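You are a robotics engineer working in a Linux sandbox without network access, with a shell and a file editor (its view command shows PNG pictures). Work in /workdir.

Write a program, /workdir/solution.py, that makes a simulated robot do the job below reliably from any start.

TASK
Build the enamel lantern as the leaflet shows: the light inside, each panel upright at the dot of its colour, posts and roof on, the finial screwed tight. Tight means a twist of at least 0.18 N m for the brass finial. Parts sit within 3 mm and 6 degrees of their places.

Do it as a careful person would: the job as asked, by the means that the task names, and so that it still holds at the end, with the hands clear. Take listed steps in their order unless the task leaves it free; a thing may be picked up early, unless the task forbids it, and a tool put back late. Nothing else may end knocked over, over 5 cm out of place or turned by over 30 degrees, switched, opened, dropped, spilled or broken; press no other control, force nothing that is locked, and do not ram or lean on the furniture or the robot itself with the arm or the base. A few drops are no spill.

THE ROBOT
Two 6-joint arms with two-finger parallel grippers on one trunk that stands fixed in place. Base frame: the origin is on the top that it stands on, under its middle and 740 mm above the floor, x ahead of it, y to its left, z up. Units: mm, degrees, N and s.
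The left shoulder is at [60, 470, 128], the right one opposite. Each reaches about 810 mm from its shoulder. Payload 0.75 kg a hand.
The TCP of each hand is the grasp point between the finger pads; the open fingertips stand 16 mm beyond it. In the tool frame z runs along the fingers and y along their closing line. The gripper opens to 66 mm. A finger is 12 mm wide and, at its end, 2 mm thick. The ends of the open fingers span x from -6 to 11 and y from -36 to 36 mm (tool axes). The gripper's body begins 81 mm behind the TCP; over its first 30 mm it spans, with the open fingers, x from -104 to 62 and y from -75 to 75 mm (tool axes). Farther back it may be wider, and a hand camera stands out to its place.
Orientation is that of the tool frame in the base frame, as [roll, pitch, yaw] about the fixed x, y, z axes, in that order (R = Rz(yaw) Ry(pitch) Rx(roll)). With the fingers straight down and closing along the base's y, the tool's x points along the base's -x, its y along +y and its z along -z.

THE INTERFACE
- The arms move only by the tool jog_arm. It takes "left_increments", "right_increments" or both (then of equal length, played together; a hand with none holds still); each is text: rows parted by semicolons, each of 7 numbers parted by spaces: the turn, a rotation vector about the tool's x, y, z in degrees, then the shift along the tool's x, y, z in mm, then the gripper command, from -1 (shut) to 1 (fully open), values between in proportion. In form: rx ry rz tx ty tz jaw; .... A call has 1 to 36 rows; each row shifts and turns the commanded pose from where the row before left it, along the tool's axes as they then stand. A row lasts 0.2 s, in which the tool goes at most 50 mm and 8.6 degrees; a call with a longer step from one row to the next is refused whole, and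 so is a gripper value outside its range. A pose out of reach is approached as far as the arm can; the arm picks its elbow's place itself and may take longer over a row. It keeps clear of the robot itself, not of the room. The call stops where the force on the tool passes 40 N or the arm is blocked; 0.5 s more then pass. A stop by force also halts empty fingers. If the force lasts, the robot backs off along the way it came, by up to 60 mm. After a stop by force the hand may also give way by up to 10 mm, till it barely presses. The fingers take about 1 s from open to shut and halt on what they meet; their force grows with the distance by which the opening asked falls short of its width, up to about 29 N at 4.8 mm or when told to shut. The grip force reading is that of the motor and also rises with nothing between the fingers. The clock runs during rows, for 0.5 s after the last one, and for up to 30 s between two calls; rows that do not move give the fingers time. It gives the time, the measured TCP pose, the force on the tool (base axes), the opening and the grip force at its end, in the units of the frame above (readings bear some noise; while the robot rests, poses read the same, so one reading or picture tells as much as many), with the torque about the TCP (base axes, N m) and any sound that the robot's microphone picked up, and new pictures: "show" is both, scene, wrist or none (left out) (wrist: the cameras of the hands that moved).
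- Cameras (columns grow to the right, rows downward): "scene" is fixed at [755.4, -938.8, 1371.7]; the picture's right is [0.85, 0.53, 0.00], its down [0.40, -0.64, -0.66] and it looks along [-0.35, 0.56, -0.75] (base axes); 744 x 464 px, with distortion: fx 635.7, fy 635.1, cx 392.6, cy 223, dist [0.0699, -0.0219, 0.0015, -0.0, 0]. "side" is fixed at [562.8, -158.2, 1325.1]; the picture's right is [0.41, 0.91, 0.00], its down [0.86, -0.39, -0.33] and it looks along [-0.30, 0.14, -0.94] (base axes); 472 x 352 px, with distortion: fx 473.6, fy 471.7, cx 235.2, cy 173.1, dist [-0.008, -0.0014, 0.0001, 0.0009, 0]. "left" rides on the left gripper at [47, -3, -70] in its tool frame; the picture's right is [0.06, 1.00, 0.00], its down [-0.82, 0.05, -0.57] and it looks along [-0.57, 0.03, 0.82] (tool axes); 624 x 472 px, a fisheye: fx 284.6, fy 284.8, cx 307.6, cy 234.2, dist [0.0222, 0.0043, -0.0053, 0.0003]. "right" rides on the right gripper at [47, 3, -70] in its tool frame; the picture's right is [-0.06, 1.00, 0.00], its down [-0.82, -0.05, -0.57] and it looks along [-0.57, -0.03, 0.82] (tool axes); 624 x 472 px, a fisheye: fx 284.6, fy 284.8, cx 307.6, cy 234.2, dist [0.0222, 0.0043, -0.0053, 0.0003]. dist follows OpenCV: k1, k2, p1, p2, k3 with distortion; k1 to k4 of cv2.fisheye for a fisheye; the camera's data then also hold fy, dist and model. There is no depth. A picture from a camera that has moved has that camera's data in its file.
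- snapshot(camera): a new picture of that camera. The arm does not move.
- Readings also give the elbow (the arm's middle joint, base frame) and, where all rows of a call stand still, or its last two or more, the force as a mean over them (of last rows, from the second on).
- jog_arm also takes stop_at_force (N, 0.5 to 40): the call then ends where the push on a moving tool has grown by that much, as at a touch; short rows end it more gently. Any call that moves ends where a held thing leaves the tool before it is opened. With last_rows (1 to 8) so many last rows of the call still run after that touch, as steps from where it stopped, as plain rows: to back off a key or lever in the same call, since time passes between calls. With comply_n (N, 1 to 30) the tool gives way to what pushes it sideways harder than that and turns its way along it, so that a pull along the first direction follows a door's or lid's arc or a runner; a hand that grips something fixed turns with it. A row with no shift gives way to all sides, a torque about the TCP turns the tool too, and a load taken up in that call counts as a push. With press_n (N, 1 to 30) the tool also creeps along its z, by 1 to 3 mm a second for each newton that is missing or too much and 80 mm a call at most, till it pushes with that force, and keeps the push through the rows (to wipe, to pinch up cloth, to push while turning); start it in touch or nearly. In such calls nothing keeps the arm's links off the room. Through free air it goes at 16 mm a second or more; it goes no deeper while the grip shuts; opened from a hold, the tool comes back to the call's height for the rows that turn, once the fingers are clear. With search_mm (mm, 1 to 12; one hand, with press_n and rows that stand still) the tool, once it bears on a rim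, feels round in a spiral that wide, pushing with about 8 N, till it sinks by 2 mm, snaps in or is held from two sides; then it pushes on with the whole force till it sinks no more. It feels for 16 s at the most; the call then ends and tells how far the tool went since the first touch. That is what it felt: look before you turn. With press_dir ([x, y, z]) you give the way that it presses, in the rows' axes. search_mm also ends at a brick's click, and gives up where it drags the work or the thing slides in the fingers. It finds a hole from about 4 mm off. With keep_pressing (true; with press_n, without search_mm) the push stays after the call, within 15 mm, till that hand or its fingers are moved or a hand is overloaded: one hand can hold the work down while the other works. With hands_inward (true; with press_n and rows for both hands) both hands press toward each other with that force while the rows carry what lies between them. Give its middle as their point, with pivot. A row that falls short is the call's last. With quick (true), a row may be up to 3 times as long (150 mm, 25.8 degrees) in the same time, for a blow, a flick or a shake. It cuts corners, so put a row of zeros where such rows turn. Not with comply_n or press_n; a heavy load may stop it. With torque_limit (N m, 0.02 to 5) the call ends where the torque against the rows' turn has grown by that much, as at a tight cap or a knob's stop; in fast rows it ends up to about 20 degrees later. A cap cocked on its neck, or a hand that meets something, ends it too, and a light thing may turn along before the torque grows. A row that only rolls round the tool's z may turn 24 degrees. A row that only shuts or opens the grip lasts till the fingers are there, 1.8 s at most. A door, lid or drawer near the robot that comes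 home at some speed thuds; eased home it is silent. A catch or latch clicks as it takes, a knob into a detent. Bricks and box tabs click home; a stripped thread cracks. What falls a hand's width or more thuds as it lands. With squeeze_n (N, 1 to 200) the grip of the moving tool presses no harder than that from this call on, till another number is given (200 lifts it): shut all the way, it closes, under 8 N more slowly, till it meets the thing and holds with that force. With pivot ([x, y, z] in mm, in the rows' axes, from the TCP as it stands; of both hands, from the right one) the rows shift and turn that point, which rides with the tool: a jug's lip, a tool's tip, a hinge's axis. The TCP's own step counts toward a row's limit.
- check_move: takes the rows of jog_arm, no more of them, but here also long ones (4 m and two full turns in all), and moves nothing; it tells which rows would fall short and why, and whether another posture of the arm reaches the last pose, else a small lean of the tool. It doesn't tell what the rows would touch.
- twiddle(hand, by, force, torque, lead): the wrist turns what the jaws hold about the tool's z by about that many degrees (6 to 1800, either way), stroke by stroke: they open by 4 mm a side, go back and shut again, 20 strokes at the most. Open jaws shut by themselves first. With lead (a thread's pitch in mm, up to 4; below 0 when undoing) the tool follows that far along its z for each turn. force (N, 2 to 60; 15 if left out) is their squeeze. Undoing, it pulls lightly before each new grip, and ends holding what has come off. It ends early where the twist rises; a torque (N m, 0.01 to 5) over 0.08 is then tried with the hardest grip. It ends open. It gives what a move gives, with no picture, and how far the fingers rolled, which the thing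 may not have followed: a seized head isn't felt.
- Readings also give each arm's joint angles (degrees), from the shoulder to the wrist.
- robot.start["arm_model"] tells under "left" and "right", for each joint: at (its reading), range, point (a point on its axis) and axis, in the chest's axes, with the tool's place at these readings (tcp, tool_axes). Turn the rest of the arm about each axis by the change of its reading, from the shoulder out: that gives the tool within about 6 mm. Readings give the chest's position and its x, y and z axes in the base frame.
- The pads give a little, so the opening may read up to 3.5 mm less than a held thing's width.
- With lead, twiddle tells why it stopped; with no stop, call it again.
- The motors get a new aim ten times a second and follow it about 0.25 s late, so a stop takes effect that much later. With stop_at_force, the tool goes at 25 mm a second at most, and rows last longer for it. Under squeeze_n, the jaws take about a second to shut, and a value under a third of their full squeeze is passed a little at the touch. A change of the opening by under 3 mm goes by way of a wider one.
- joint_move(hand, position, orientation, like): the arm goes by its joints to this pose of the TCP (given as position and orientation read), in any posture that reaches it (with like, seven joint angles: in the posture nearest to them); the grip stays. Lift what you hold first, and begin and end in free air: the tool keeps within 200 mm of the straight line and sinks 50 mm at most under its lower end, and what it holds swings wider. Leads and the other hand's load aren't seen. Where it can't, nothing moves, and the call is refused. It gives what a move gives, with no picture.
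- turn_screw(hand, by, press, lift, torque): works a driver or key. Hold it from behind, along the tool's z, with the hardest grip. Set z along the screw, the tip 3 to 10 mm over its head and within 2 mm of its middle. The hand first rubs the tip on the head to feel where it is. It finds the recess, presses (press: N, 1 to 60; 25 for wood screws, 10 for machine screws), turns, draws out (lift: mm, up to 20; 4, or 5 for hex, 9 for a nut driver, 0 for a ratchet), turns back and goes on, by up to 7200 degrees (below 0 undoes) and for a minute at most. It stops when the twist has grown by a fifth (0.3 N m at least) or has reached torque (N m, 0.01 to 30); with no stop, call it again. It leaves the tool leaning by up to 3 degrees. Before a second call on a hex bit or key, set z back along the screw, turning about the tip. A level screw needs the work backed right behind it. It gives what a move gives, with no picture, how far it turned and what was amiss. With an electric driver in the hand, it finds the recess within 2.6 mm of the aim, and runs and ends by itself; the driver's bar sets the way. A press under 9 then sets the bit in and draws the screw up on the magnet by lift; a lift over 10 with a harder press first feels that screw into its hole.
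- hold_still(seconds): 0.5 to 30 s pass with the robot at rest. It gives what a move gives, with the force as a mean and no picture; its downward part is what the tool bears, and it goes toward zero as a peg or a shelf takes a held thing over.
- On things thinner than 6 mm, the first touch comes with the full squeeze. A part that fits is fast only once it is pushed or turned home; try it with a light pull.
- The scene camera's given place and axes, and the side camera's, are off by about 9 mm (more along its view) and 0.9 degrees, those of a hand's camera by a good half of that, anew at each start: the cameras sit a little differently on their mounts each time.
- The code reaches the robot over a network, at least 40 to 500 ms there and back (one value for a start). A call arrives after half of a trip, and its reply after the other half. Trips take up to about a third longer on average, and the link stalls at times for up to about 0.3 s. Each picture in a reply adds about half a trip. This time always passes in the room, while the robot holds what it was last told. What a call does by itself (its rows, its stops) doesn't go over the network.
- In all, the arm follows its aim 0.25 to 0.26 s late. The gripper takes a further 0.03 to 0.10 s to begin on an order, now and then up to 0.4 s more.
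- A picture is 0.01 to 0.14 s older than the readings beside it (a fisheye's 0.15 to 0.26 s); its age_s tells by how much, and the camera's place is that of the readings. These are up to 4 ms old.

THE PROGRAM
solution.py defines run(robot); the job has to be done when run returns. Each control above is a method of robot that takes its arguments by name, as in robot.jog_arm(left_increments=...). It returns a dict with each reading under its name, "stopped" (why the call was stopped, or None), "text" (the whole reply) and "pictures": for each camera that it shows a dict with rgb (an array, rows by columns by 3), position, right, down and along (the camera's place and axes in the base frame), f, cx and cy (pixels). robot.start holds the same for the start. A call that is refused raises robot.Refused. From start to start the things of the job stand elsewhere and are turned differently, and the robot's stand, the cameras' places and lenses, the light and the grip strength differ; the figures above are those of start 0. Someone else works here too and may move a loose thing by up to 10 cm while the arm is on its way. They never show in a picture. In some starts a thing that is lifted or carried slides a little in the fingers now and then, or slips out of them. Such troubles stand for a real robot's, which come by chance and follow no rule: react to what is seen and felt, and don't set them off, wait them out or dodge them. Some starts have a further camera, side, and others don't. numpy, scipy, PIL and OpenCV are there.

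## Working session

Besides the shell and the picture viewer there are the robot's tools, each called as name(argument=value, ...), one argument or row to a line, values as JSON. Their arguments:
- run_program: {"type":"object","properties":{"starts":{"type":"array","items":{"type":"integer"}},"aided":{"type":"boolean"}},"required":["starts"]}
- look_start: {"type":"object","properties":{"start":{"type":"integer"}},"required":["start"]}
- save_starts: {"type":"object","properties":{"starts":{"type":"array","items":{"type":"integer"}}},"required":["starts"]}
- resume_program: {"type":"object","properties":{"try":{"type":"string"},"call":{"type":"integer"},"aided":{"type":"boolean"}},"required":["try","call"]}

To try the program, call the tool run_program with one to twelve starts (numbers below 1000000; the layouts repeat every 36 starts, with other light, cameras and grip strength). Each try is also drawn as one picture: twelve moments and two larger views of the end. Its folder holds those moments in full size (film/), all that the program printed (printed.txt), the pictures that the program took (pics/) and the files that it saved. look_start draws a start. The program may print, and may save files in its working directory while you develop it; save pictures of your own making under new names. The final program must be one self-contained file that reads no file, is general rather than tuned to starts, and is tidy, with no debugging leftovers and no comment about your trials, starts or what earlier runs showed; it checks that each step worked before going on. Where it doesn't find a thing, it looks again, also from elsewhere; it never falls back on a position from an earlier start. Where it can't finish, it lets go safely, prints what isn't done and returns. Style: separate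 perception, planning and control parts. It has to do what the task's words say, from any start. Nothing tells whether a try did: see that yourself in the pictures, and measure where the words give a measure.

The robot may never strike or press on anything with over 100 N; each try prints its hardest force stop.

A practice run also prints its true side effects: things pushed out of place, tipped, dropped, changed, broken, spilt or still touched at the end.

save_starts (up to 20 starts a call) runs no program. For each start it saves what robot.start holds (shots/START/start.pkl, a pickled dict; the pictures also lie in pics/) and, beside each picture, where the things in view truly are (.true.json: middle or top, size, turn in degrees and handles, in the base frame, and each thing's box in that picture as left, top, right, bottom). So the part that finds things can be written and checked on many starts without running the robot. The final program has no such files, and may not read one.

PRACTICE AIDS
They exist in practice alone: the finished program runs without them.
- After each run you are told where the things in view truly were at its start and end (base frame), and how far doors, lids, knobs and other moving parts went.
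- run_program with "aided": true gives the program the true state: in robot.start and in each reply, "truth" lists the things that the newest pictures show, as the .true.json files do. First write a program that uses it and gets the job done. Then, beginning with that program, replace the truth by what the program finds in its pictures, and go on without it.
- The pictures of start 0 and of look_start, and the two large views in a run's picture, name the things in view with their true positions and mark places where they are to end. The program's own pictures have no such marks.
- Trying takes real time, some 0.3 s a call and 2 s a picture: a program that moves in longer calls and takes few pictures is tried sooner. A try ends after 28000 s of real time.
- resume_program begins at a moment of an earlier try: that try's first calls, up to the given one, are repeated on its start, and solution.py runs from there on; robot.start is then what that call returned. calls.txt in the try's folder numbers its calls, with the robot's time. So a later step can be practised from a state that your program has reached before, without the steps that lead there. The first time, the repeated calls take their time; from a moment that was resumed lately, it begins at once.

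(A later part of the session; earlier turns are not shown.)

```bash
cd /workdir; ls; ls dev src; wc -l src/*; cat src/00* src/10* src/20*
```

```text
build.py
dev
pics
runs
shots
solution.py
src
start0
summ.py
summ2.py
dev:
V.npy
__pycache__
crop.py
d16.pkl
ed.py
edge0.py
fits7.pkl
hooks.py
kin0.py
ld.py
lg.sh
lib0.py
mount.pkl
mounts7.pkl
nv.py
shapes0.py
sheet.py
sol.py
t1.py
t10.py
t11.py
t12.py
t13.py
t14.py
t15.py
t16.py
t17.py
t18.py
t2.py
t20.py
t21.py
t22.py
t23.py
t24.py
t25.py
t26.py
t27.py
t28.py
t29.py
t3.py
t30.py
t31.py
t32.py
t4.py
t5.py
t6.py
t7.py
t8.py
t9.py
v0.py
x1.py

src:
10_geometry.py
20_robot.py
30_kit.py
35_parts.py
40_perception.py
50_planning.py
60_control.py
70_job.py
  138 src/10_geometry.py
  114 src/20_robot.py
  118 src/30_kit.py
  205 src/35_parts.py
  404 src/40_perception.py
  252 src/50_planning.py
  107 src/60_control.py
  211 src/70_job.py
 1549 total
"""Builds the enamel lantern with two arms, guided by their hand cameras.

The file has five parts: geometry, models (of the robot and of the kit), perception, planning and
control; the job at the end ties them together.  Units are mm, degrees, N and s.  A pose is a 4 x 4
matrix, and a twist is six numbers: a rotation vector, then a shift.
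"""
import itertools
from collections import namedtuple
from dataclasses import dataclass, field

import cv2
import numpy as np
from numpy.linalg import inv, norm
from scipy.optimize import least_squares, linear_sum_assignment
from scipy.spatial.transform import Rotation


class Trouble(Exception):
    """A step did not work out; the text says what was seen or felt."""


# ----------------------------------------------------------------------------------------------
# Geometry
# ----------------------------------------------------------------------------------------------

X, Y, Z = np.eye(3)


def turn(vector):
    """The rotation matrix of a rotation vector."""
    return cv2.Rodrigues(np.radians(np.asarray(vector, float)))[0]


def frame(rotation=np.eye(3), position=(0, 0, 0)):
    pose = np.eye(4)
    pose[:3, :3], pose[:3, 3] = rotation, position
    return pose


def motion(six):
    return frame(turn(six[:3]), six[3:])


def twist(pose):
    return np.r_[Rotation.from_matrix(pose[:3, :3]).as_rotvec(degrees=True), pose[:3, 3]]


def spun(angle, axis=Z):
    return frame(turn(angle * axis))


def shifted(pose, offset):
    return frame(pose[:3, :3], pose[:3, 3] + offset)


def carry(pose, points):
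    return np.asarray(points) @ pose[:3, :3].T + pose[:3, 3]


def unit(vectors):
    return vectors / (norm(vectors, axis=-1, keepdims=True) + 1e-12)


def heading(angle):
    """Level unit vectors at these angles from the x axis."""
    angle = np.radians(angle)
    return np.stack([np.cos(angle), np.sin(angle), np.zeros_like(angle)], -1)


def bearing(vector):
    return np.degrees(np.arctan2(vector[1], vector[0]))


def angle_between(a, b):
    return np.degrees(np.arctan2(norm(np.cross(a, b)), np.dot(a, b)))


def wrapped(angle, period=360):
    return (angle + period / 2) % period - period / 2


def levelled(pose):
    """The pose with its z axis set upright by the least turn."""
    axis = pose[:3, 2]
    return frame(turn(unit(np.cross(axis, Z)) * angle_between(axis, Z)) @ pose[:3, :3], pose[:3, 3])


class Solid(namedtuple("Solid", "pose half rounding")):
    """A box about its pose whose upright edges are rounded, so that it can also be a cylinder."""

    @classmethod
    def box(cls, low, high):
        low, high = np.array(low, float), np.array(high, float)
        return cls(frame(position=(low + high) / 2), (high - low) / 2, 0)

    @classmethod
    def cylinder(cls, radius, bottom, top, at=(0, 0)):
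        half = np.array([radius, radius, (top - bottom) / 2])
        return cls(frame(position=(at[0], at[1], (top + bottom) / 2)), half, radius)

    def moved(self, pose):
        return Solid(pose @ self.pose, self.half, self.rounding)

    def local(self, points):
        return (points - self.pose[:3, 3]) @ self.pose[:3, :3]

    def distance(self, points):
        """How far the points lie outside; negative inside."""
        over = abs(self.local(points)) - self.half
        x, y, z = over[..., 0] + self.rounding, over[..., 1] + self.rounding, over[..., 2]
        side = (np.hypot(np.maximum(x, 0), np.maximum(y, 0)) + np.minimum(np.maximum(x, y), 0)
                - self.rounding)
        return np.hypot(np.maximum(side, 0), np.maximum(z, 0)) + np.minimum(np.maximum(side, z), 0)

    def hides(self, eye, points, margin=1.0):
        """Which points lie behind the solid, seen from the eye."""
        start = self.local(eye)
        rays = self.local(points) - start + 1e-9
        half = self.half + margin
        low, high = (-half - start) / rays, (half - start) / rays
        enter = np.maximum(np.minimum(low, high).max(1), 0)
        leave = np.minimum(np.maximum(low, high).min(1), 1 - 3 / norm(rays, axis=1))
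        hidden = enter < leave
        if self.rounding:
            nearest = np.clip(-(rays[:, :2] @ start[:2]) / (rays[:, :2] ** 2).sum(1), enter, leave)
            hidden &= norm(start[:2] + nearest[:, None] * rays[:, :2], axis=1) < half[0]
        return hidden

    def outline(self):
        """Points whose convex hull is the solid."""
        if self.rounding:
            ring = self.rounding * heading(np.arange(0, 360, 30))
            points = np.vstack([ring + self.half[2] * Z, ring - self.half[2] * Z])
        else:
            points = np.array(list(itertools.product((-1, 1), repeat=3))) * self.half
        return carry(self.pose, points)


# ----------------------------------------------------------------------------------------------
# Model of the robot
# ----------------------------------------------------------------------------------------------

UPPER_ARM = np.array([60.0, 0.0, 300.0])
FOREARM = 300.0
WRIST_TO_TCP = 199.5
FULL_OPENING = 66.0
PAD = np.array([4.5, 0.0, 12.0])  # where the fingers bear on a thing, in the tool frame

# The part of the joints' ranges that is used: off their stops, the stretched arm and the straight wrist.
JOINT_LOW = np.array([-120, -80, 30, -115, 20, -168])
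JOINT_HIGH = np.array([120, 66, 165, 115, 121, 168])

# One finger's corners in the tool frame; y counts outward from its pad.
FINGER = {"heel": (-23.28, 6.12, -45.05), "far tip": (-0.99, -0.13, 15.87),
          "near tip": (10.1, -0.05, 15.98), "nail": (9.35, 3.6, 12.47), "back": (18.05, 22.96, -31.24),
          "window 1": (9.99, 6.93, -43.3), "window 2": (6.21, 5.23, -24.27),
          "window 3": (-2.96, 7.63, -55.55), "window 4": (8.02, 7.43, -55.57)}


def tool_rotation(yaw, lean=0.0, roll=0.0):
    """Fingers down, the camera looking toward the yaw; leaning tips the fingers back toward it."""
    return turn(yaw * Z) @ np.diag([-1.0, 1.0, -1.0]) @ turn(lean * Y) @ turn(roll * X)


class Arm:
    """An arm's kinematics, with the errors of its readings and of its camera's mount."""

    def __init__(self, side, start):
        self.side = side
        self.sign = 1 if side == "right" else -1
        self.shoulder = np.array([60.0, -470.0 * self.sign, 128.0])
        self.offsets = np.zeros(6)
        self.shift = np.zeros(3)
        picture = start["pictures"][side]
        axes = Rotation.from_matrix(np.c_[picture["right"], picture["down"], picture["along"]])
        self.mount = inv(self.read_pose(start)) @ frame(axes.as_matrix(), picture["position"])

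    def read_pose(self, reply):
        rotation = Rotation.from_euler("xyz", reply[self.side + "_orientation"], degrees=True)
        return frame(rotation.as_matrix(), reply[self.side + "_position"])

    def links(self, joints):
        """The upper arm's corner, the elbow, the wrist and the tool's pose, by the drawing."""
        upper = turn(self.sign * joints[0] * Z) @ turn(joints[1] * Y)
        lower = upper @ turn(joints[2] * Y)
        tool = (lower @ turn(self.sign * joints[3] * Z) @ turn(joints[4] * Y)
                @ turn(self.sign * joints[5] * Z))
        elbow = self.shoulder + upper @ UPPER_ARM
        wrist = elbow + FOREARM * lower[:, 2]
        return self.shoulder + UPPER_ARM[2] * upper[:, 2], elbow, wrist, frame(tool, wrist + WRIST_TO_TCP * tool[:, 2])

    def drawn_pose(self, joints):
        return self.links(joints)[-1]

    def drawn_joints(self, pose):
        """The inverse of drawn_pose; beyond reach the arm comes out stretched."""
        wrist = pose[:3, 3] - WRIST_TO_TCP * pose[:3, 2] - self.shoulder
        upper = norm(UPPER_ARM)
        kink = np.arctan2(UPPER_ARM[0], UPPER_ARM[2])
        bend = np.arccos(np.clip((wrist @ wrist - upper ** 2 - FOREARM ** 2) / (2 * upper * FOREARM), -1, 1))
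        rise = (np.arctan2(norm(wrist[:2]), wrist[2]) - kink
                - np.arctan2(FOREARM * np.sin(bend), upper + FOREARM * np.cos(bend)))
        swing, rise, bend = bearing(wrist), np.degrees(rise), np.degrees(bend + kink)
        rest = (turn(swing * Z) @ turn((rise + bend) * Y)).T @ pose[:3, :3]
        return np.array([self.sign * swing, rise, bend, self.sign * bearing(rest[:, 2]),
                         np.degrees(np.arccos(np.clip(rest[2, 2], -1, 1))),
                         self.sign * bearing((-rest[2, 0], rest[2, 1]))])

    def pose(self, joints):
        """Where the tool truly is at these readings."""
        return shifted(self.drawn_pose(joints + self.offsets), self.shift)

    def joints(self, pose, spare=0.0):
        """The readings at which the tool truly has this pose; None where that is out of range."""
        joints = self.drawn_joints(shifted(pose, -self.shift)) - self.offsets
        joints[5] = wrapped(joints[5])
        if np.all(joints >= JOINT_LOW + spare) and np.all(joints <= JOINT_HIGH - spare):
            return joints
        return None


def ball_row(a, b, count):
    """Balls (x, y, z, radius) evenly from a to b."""
    return np.linspace(a, b, count)


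def finger_balls(opening):
    one = np.vstack([ball_row((0.2, 1.1, 14.8, 1.2), (-21, 10, -45, 4), 14),
                     ball_row((8.9, 1.1, 14.8, 1.2), (15, 10, -45, 4), 14),
                     ball_row((1, 2.5, 11, 1.5), (-14, 19, -32, 4), 8),
                     ball_row((8.2, 2.5, 11, 1.5), (14.5, 19, -32, 4), 8),
                     ball_row((-14, 20, -48, 14), (14, 20, -48, 14), 3),
                     ball_row((-14, 20, -68, 14), (14, 20, -68, 14), 3)]) + [0, opening / 2, 0, 0]
    return np.vstack([one, one * [1, -1, 1, 1]])


BODY_BALLS = np.vstack([
    *(ball_row((x, -66, -87, 10), (x, 66, -87, 10), 11) for x in (-8, 8)),  # the fingers' rail
    ball_row((51, 0, -82, 11), (20, 0, -86, 6), 4),  # the camera
    *(ball_row((-32, y, -95, 10), (-32, y, -125, 10), 3) for y in (-14, 14)),  # the motor
    *(ball_row((-103, y, -103, 9), (-70, y, -121, 11), 4) for y in (-14, 0, 14)),  # the box on its bracket
    *(ball_row((-112, y, -115, 9), (-45, y, -128, 9), 5) for y in (-14, 14)),
    ball_row((-5, 0, -125, 34), (-5, 0, -WRIST_TO_TCP, 42), 4)])

TABLE = Solid.box((-440, -650, -100), (375, 650, 0))
FIXTURES = [Solid.cylinder(24, 0, 900), Solid.cylinder(52, 0, 95),  # the trunk and its foot
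            *(Solid.cylinder(70, 0, 190, (60, y)) for y in (-470, 470)),  # the shoulders
            *(Solid.cylinder(112, 0, 22, (60, y)) for y in (-470, 470)),  # their feet
            Solid.box((-440, -230, 0), (-100, 230, 320)),  # the leaflet
            Solid.box((-500, 640, 0), (900, 700, 900)), Solid.box((-500, -900, 0), (-300, 700, 900))]  # walls

cat: 'src/00*': No such file or directory
```

```bash
cd /workdir; cat src/30* src/35*
```

```text
# ----------------------------------------------------------------------------------------------
# Models of the kit
# ----------------------------------------------------------------------------------------------

class Edges(namedtuple("Edges", "points along outward tint")):
    """Samples of a thing's edges.  The mix of red, green and blue in tint falls off outward; the
    shorter the tint, the more any other change of colour counts too."""

    @classmethod
    def of(cls, points, along, outward, tint):
        return cls(*(np.broadcast_to(np.asarray(a, float), np.shape(points))
                     for a in (points, along, outward, tint)))

    @classmethod
    def line(cls, a, b, outward, tint, count):
        points = np.linspace(a, b, 2 * count + 1)[1::2]
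        return cls.of(points, unit(np.subtract(b, a)), outward, tint)

    @classmethod
    def circle(cls, centre, radius, tint, count, outward=1):
        spokes = heading(np.arange(count) * 360 / count)
        return cls.of(np.add(centre, radius * spokes), np.cross(Z, spokes), outward * spokes, tint)

    @classmethod
    def join(cls, pieces):
        return cls(*map(np.vstack, zip(*pieces)))

    def turned(self, rotation):
        return Edges(self.points @ rotation.T, self.along @ rotation.T, self.outward @ rotation.T, self.tint)

    def where(self, keep):
        return Edges(*(a[keep] for a in self))


ANY = (0, 0, 0)
BRIGHT = (0.7, 0.7, 0)
DARK = (-0.58, -0.58, -0.58)
GOLDEN = (0.6, 0.35, -0.72)
GLOSSY = (0.2, 0.12, -0.24)
RED = (0.45, -0.45, 0)


class Fingers:
    """Both fingers as their own camera sees them."""

    def __init__(self, opening):
        self.corners = {name: np.add(at, opening / 2 * Y) for name, at in FINGER.items()}

    def edges(self, eye):
        one = Edges.join([Edges.line(self.corners[a], self.corners[b], outward, DARK, count)
                          for a, b, outward, count in (("heel", "far tip", -Y, 18),
                                                       ("far tip", "near tip", Z - Y, 5),
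                                                       ("nail", "back", X + Y, 18),
                                                       ("window 1", "window 2", -X, 6),
                                                       ("window 3", "window 4", Z, 6))])
        return Edges.join([one, one.turned(np.diag([1, -1, 1]))])

    def outlines(self):
        corners = [self.corners[name] for name in ("heel", "far tip", "near tip", "nail", "back")]
        inner = corners[1][1]
        corners += [(x, inner + y, z) for x, y, z in
                    ((27, 10, -42), (27, 34, -42), (22, 34, -70), (-20, 34, -75), (-26, 7, -75))]
        one = np.vstack([np.linspace(a, b, 8) for a, b in zip(corners, np.roll(corners, -1, 0))])
        return one, one * [1, -1, 1]


class Base:
    """The base, with its frame on the table and x toward a corner."""
    name = "base"
    PLATE, RAIL_TOP, PIN_TOP, ROD_TOP = 18.0, 29.0, 53.0, 187.0
    SLOT, DOT, PIN = 57.15, 71.74, 66.0
    SIDES = np.arange(30, 390, 60)
    CORNERS = np.arange(0, 360, 60)
    plate = Solid.cylinder(92, 0, 18)
    rod = Solid.cylinder(4, 0, ROD_TOP)

    def __init__(self, with_rod=True):
        self.with_rod, self.middle = with_rod, self.RAIL_TOP * Z
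        side = [Edges.circle((self.DOT, 0, self.PLATE), 5.35, ANY, 12),
                Edges.line((79.7, -40, self.PLATE), (79.7, 40, self.PLATE), X, ANY, 12)]
        side += [Edges.line((x, -20, self.RAIL_TOP), (x, 20, self.RAIL_TOP), way * X, BRIGHT, 10)
                 for x, way in ((50.77, -1), (53.56, 1), (60.74, -1), (63.56, 1))]
        corner = [Edges.circle((self.PIN, 0, self.RAIL_TOP), 8.04, BRIGHT, 20),
                  Edges.circle((self.PIN, 0, self.PIN_TOP), 2.15, BRIGHT, 8)]
        sector = Edges.join([Edges.join(side).turned(turn(30 * Z)), *corner])
        self.all_edges = Edges.join([sector.turned(turn(a * Z)) for a in self.CORNERS])
        self.pins = [Solid.cylinder(3.3, 0, self.PIN_TOP, at) for at in self.PIN * heading(self.CORNERS)]
        self.solids = [self.plate, Solid.cylinder(72, 0, self.RAIL_TOP), self.rod, *self.pins]
        self.marks = [("gleam", 1, self.hexagon((52.2, 62.1), self.RAIL_TOP)),
                      ("gleam", -1, self.hexagon((42, 57.15, 70), self.RAIL_TOP)),
                      ("brass", 0.3, self.hexagon((52.2, 62.1), self.RAIL_TOP)),
                      ("grey", 0.3, self.hexagon((30, 42, 75), self.PLATE))]

    def slot(self, index):
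        return spun(self.SIDES[index]) @ frame(position=(self.SLOT, 0, self.PLATE))

    def pin(self, index):
        return spun(self.CORNERS[index]) @ frame(position=(self.PIN, 0, self.RAIL_TOP))

    def dot(self, index):
        return carry(spun(self.SIDES[index]), rings((0, 2.5), (self.PLATE,), 4) + self.DOT * X)

    def hexagon(self, apothems, height):
        return np.array([turn(a * Z) @ (x, y, height) for a in self.SIDES for x in apothems
                         for y in np.linspace(-0.5 * x, 0.5 * x, 5)])

    def edges(self, eye):
        low = self.all_edges.where(~self.rod.hides(eye, self.all_edges.points))
        return Edges.join([low, self.rod_edges(eye)]) if self.with_rod else low

    def rod_edges(self, eye):
        across = unit(np.cross(Z, eye))
        cap = Edges.circle(self.ROD_TOP * Z, 3.1, ANY, 36)
        return Edges.join([cap.where(cap.outward @ eye < 0),
                           *(Edges.line(3.65 * side + 110 * Z, 3.65 * side + 184 * Z, side, GOLDEN, 18)
                             for side in (across, -across))])


BASE = Base()
TRAY_TOP = 10.0


def rings(radii, heights, count=8):
    return np.array([r * spoke + z * Z for r in radii for z in heights
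                     for spoke in heading(np.arange(count) * 360 / count + z)])


def grid(xs, ys, zs):
    return np.array(list(itertools.product(xs, ys, zs)), float)


def grips(height, leans):
    """Tool poses in a part's frame that close along its y, across its axis at this height."""
    return [frame(rotation, height * Z - rotation @ PAD) for rotation in (tool_rotation(0, lean) for lean in leans)]


class Part:
    """A loose part.  Its frame lies in the middle of its bottom, with z up as it is to stand.

    marks are (colour, weight, points) that tell it from its surroundings, turns the angles about z
    that leave it the same, and slop the twist by which it may differ from one of its stances."""
    turns = range(0, 360, 15)
    aside = 0.0
    slop = (0.3, 0.3, 0.1, 4, 4, 1.5)

    def __init__(self, solid):
        self.solids, self.middle, self.height = [solid], solid.pose[:3, 3], 2 * solid.half[2]

    def standing(self, yaws=(0,)):
        return [shifted(spun(yaw), level * Z) for level in (0, TRAY_TOP) for yaw in yaws]

    def tipped(self, tilt, rise, step):
        """Stances with the axis tilted and the middle that high above the table or a tray."""
        return [shifted(spun(yaw) @ spun(tilt, Y), (level + rise) * Z) @ frame(position=-self.middle)
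                for level in (0, TRAY_TOP) for yaw in range(0, 360, step)]


class Lathe(Part):
    """A round part.  profile runs up its outside as (radius, height); each of its bands is a
    circle on it as (radius, height, normal, outward, tint), the directions as (radial, axial)."""
    profile, tint, bands = (), ANY, ()

    def __init__(self):
        self.profile = np.array(self.profile, float)
        super().__init__(Solid.cylinder(self.profile[:, 0].max(), 0, self.profile[-1, 1]))
        self.runs = np.diff(self.profile, axis=0)
        self.normals = unit(self.runs[:, ::-1] * [1, -1])

    def edges(self, eye):
        spokes = heading(bearing(eye) + np.arange(0, 360, 9))

        def facing(normal, radius, height):
            return normal[0] * (spokes @ eye - radius) + normal[1] * (eye[2] - height) > 0

        def circle(radius, height, outward, tint):
            return Edges.of(radius * spokes + height * Z, np.cross(Z, spokes),
                            outward[0] * spokes + outward[1] * Z, tint)

        pieces = []
        for k, (normal, corner) in enumerate(zip(self.normals, self.profile)):
            cosine = (normal @ corner - normal[1] * eye[2]) / (normal[0] * norm(eye[:2]) + 1e-9)
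            if abs(cosine) < 1:
                for spoke in heading(bearing(eye) + np.degrees(np.arccos(cosine)) * np.array([-1, 1])):
                    a, b, outward = (r * spoke + z * Z for r, z in (corner, self.profile[k + 1], normal))
                    pieces.append(Edges.line(a, b, outward, self.tint, int(norm(b - a) / 3) + 1))
            before = self.normals[k - 1]
            if k and self.runs[k] @ before < 0:
                folds = facing(normal, *corner) != facing(before, *corner)
                pieces.append(circle(*corner, normal + before, self.tint).where(folds))
        outline = Edges.join(pieces)
        rays = outline.points[:, None] + np.arange(-30, 31, 2)[:, None] * unit(outline.points - eye)[:, None]
        depth = np.interp(rays[..., 2], *self.profile.T[::-1], 0, 0) - norm(rays[..., :2], axis=2)
        return Edges.join([outline.where(depth.max(1) < 0.6), *(
            circle(radius, height, outward, tint).where(facing(normal, *(0.15 * norm(eye) * np.array(normal)
                                                                        + (radius, height))))
            for radius, height, normal, outward, tint in self.bands)])


class Light(Lathe):
    name, width, tint = "light", 39.0, BRIGHT
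    entry = Base.ROD_TOP - Base.PLATE
    slop = (12, 12, 0.1, 4, 4, 4)
    profile = ((0, 0), (19.6, 0), (19.3, 32), (18, 34.3), (8.8, 37.6), (0, 37.61))
    bands = ((4.5, 37.6, (0, 1), (-1, 0), BRIGHT), (4.5, 0, (0, -1), (-1, 0), BRIGHT),
             (19.6, 8.2, (1, 0), (0, -1), (0.5, 0.3, -0.8)))

    def __init__(self):
        super().__init__()
        self.stances = self.standing() + self.tipped(26, 20, 60) + self.tipped(90, 19.6, 30)
        around = np.vstack([rings((27,), (0, 19, 36)), rings((14,), (-8, 45))])
        self.marks = [("cream", 0.7, rings((16,), (14, 22, 31))), ("cream", -0.6, around),
                      ("pale", 0.7, rings((17,), (2, 18, 31))), ("pale", -0.6, around)]
        self.balls = np.array([[0, 0, 19, 24.0]])
        self.grips = grips(25, (50, 55, 45, 0, -45, 90, -90))


class Finial(Lathe):
    name, width, tint = "finial", 26.5, GOLDEN
    slop = (12, 12, 0.1, 4, 4, 4)
    profile = ((0, 0), (11.2, 0), (11.2, 3), (13.25, 6.3), (13.25, 16), (11, 19.3), (6.2, 22.5), (8.4, 28.4),
               (5.2, 34.6), (1.4, 38.5), (0, 39))

    def __init__(self):
        super().__init__()
        self.stances = self.standing() + self.tipped(90, 13.25, 30)
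        self.marks = [("brass", 1, np.vstack([rings((10,), (3, 10, 16)), rings((4,), (27, 32), 6)])),
                      ("brass", -0.8, np.vstack([rings((18,), (3, 16)), rings((13,), (25, 35)), rings((8,), (-6,))]))]
        self.balls = np.array([[0, 0, 11, 15.0], [0, 0, 30, 9]])
        self.grips = grips(12, (0, 45, -45, 30, -30, 90, -90))


class Post(Lathe):
    name, width, tint = "post", 16.0, RED
    entry, aside = Base.PIN_TOP - Base.RAIL_TOP, 14.0
    profile = ((0, 0), (7.9, 0), (7.9, 104), (6.9, 105), (0, 105))
    bands = ((7.9, 5, (1, 0), (0, -1), (0, 1, 0)), (7.9, 14, (1, 0), (0, 1), (0, 1, 0)))

    def __init__(self):
        super().__init__()
        self.stances = self.standing()
        self.marks = [("red", 1, rings((5,), (20, 45, 70, 90, 102), 4)),
                      ("red", -0.7, rings((13,), (20, 60, 100, 112), 6))]
        self.balls = ball_row((0, 0, 8, 8), (0, 0, 97, 8), 10)
        self.grips = grips(97, (0, 10, 20, 30, 40, -10, -20, -30, -40))


class Panel(Part):
    """A panel, with x through its faces."""
    name, width, turns = "panel", 46.0, (0, 180)
    entry = Base.RAIL_TOP - Base.PLATE
    slop = (0.2, 1, 5, 4, 4, 1.5)

    def __init__(self):
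        super().__init__(Solid.box((-3, -23, 0), (3, 23, 114)))
        self.stances = self.standing(range(0, 180, 10))
        self.enamel = grid([0], np.linspace(-17, 17, 9), np.linspace(22, 104, 18))
        self.marks = [("enamel", 0.7, grid([0], (-18, -6, 6, 18), (25, 50, 75, 100))),
                      ("brass", 1, np.vstack([grid([0], range(-20, 21, 5), [113]),
                                              grid([0], (-22, 22), (30, 60, 85, 105))])),
                      ("enamel", -0.8, np.vstack([grid([0], (-29, 29), (30, 60, 90, 110)),
                                                  grid((-10, 10), (-15, 0, 15), (115, 125))]))]
        self.balls = np.c_[grid([0], (-20, -7, 7, 20), np.linspace(3, 111, 9)), np.full(36, 3.5)]
        self.grips = grips(105, (0, 8, 15, 22, 40, -10, -20, -30))

    def edges(self, eye):
        """At a grazing angle the brass frame mirrors its background, so only the enamel's edge counts."""
        half, axes = np.array([2.9, 23, 57]), np.eye(3)
        slant = abs(eye[0]) / norm(eye - self.middle)
        front = {(k, way): way * (eye - self.middle)[k] > half[k] for k in range(3) for way in (-1, 1)}
        pieces = []
        for (i, a), (j, b) in itertools.combinations(front, 2):
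            rim, top = front[i, a] != front[j, b], (j, b) == (2, 1)
            if i != j and (rim and (top or slant > 0.22 or front[1, -1] or front[1, 1]) or top and front[i, a]):
                outward, along = a * axes[i] + b * axes[j], axes[3 - i - j] * half
                at = self.middle + outward * half
                pieces.append(Edges.line(at - along, at + along, outward, GLOSSY if rim else ANY,
                                         int(norm(along) / 4) + 7))
        if slant > 0.06:
            face, side, end = [3.15 * np.sign(eye[0]), 0, 58.1], 20.2 * Y, 51.1 * Z
            pieces += [Edges.line(face + out - along, face + out + along, out, ANY, int(norm(along) / 3) + 6)
                       for out, along in [(side, end), (-side, end), (-end, side), (end, side)][:3 + (slant > 0.22)]]
        return Edges.join(pieces)


class Roof(Part):
    """The roof, with x toward a corner."""
    name, width, turns = "roof", 34.0, range(0, 360, 60)
    slop = (1, 1, 4, 4, 4, 1.5)
    RIB = np.array([(90, 0, 12.8), (72, 0, 14.5), (54, 0, 18.8), (36, 0, 24.6), (22, 0, 31.7)])
    hub = Solid.cylinder(17, 20, 46)

    def __init__(self):
        super().__init__(Solid.cylinder(90, 0, 16))
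        self.solids += [Solid.cylinder(55, 0, 24), self.hub]
        self.height = 46.0
        self.stances = self.standing(range(0, 60, 4))
        ribs = np.vstack([self.RIB @ turn(a * Z).T for a in self.turns])
        faces = np.vstack([self.RIB * [0.8, 1, 1] @ turn((a + 30) * Z).T for a in self.turns])
        self.marks = [("teal", 1, faces), ("brass", 0.6, ribs), ("brass", 0.3, rings((11,), (46,))),
                      ("teal", -0.5, 88 * heading(Base.SIDES) + 10 * Z)]
        self.balls = np.c_[np.vstack([rings((84,), (8,), 24), rings((50,), (12,), 8)]), np.full(32, 8.0)]
        self.grips = grips(41, (0, 10, 20, 30, -10, -20, -30))

    def edges(self, eye):
        pieces = []
        for angle in self.turns:
            rib = self.RIB @ turn(angle * Z).T
            for a, b in zip(rib, rib[1:]):
                side = unit(np.cross(b - a, eye - a))
                if unit(eye - a) @ unit(np.cross(heading(angle + 90), b - a)) > 0.15:
                    pieces += [Edges.line(a + 1.3 * way, b + 1.3 * way, way, GOLDEN, 4) for way in (side, -side)]
            if eye[2] > 0.4 * norm(eye):
                pieces.append(Edges.line((81.2, -40, 10), (81.2, 40, 10), X, ANY, 12).turned(turn((angle + 30) * Z)))
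        top = [Edges.circle(46 * Z, 17, ANY, 30), Edges.circle(46 * Z, 4.65, BRIGHT, 12, -1)]
        if not pieces:
            return Edges.join(top)
        low = Edges.join(pieces)
        return Edges.join([low.where(~self.hub.hides(eye, low.points)), *top])


LIGHT, FINIAL, POST, PANEL, ROOF = Light(), Finial(), Post(), Panel(), Roof()
```

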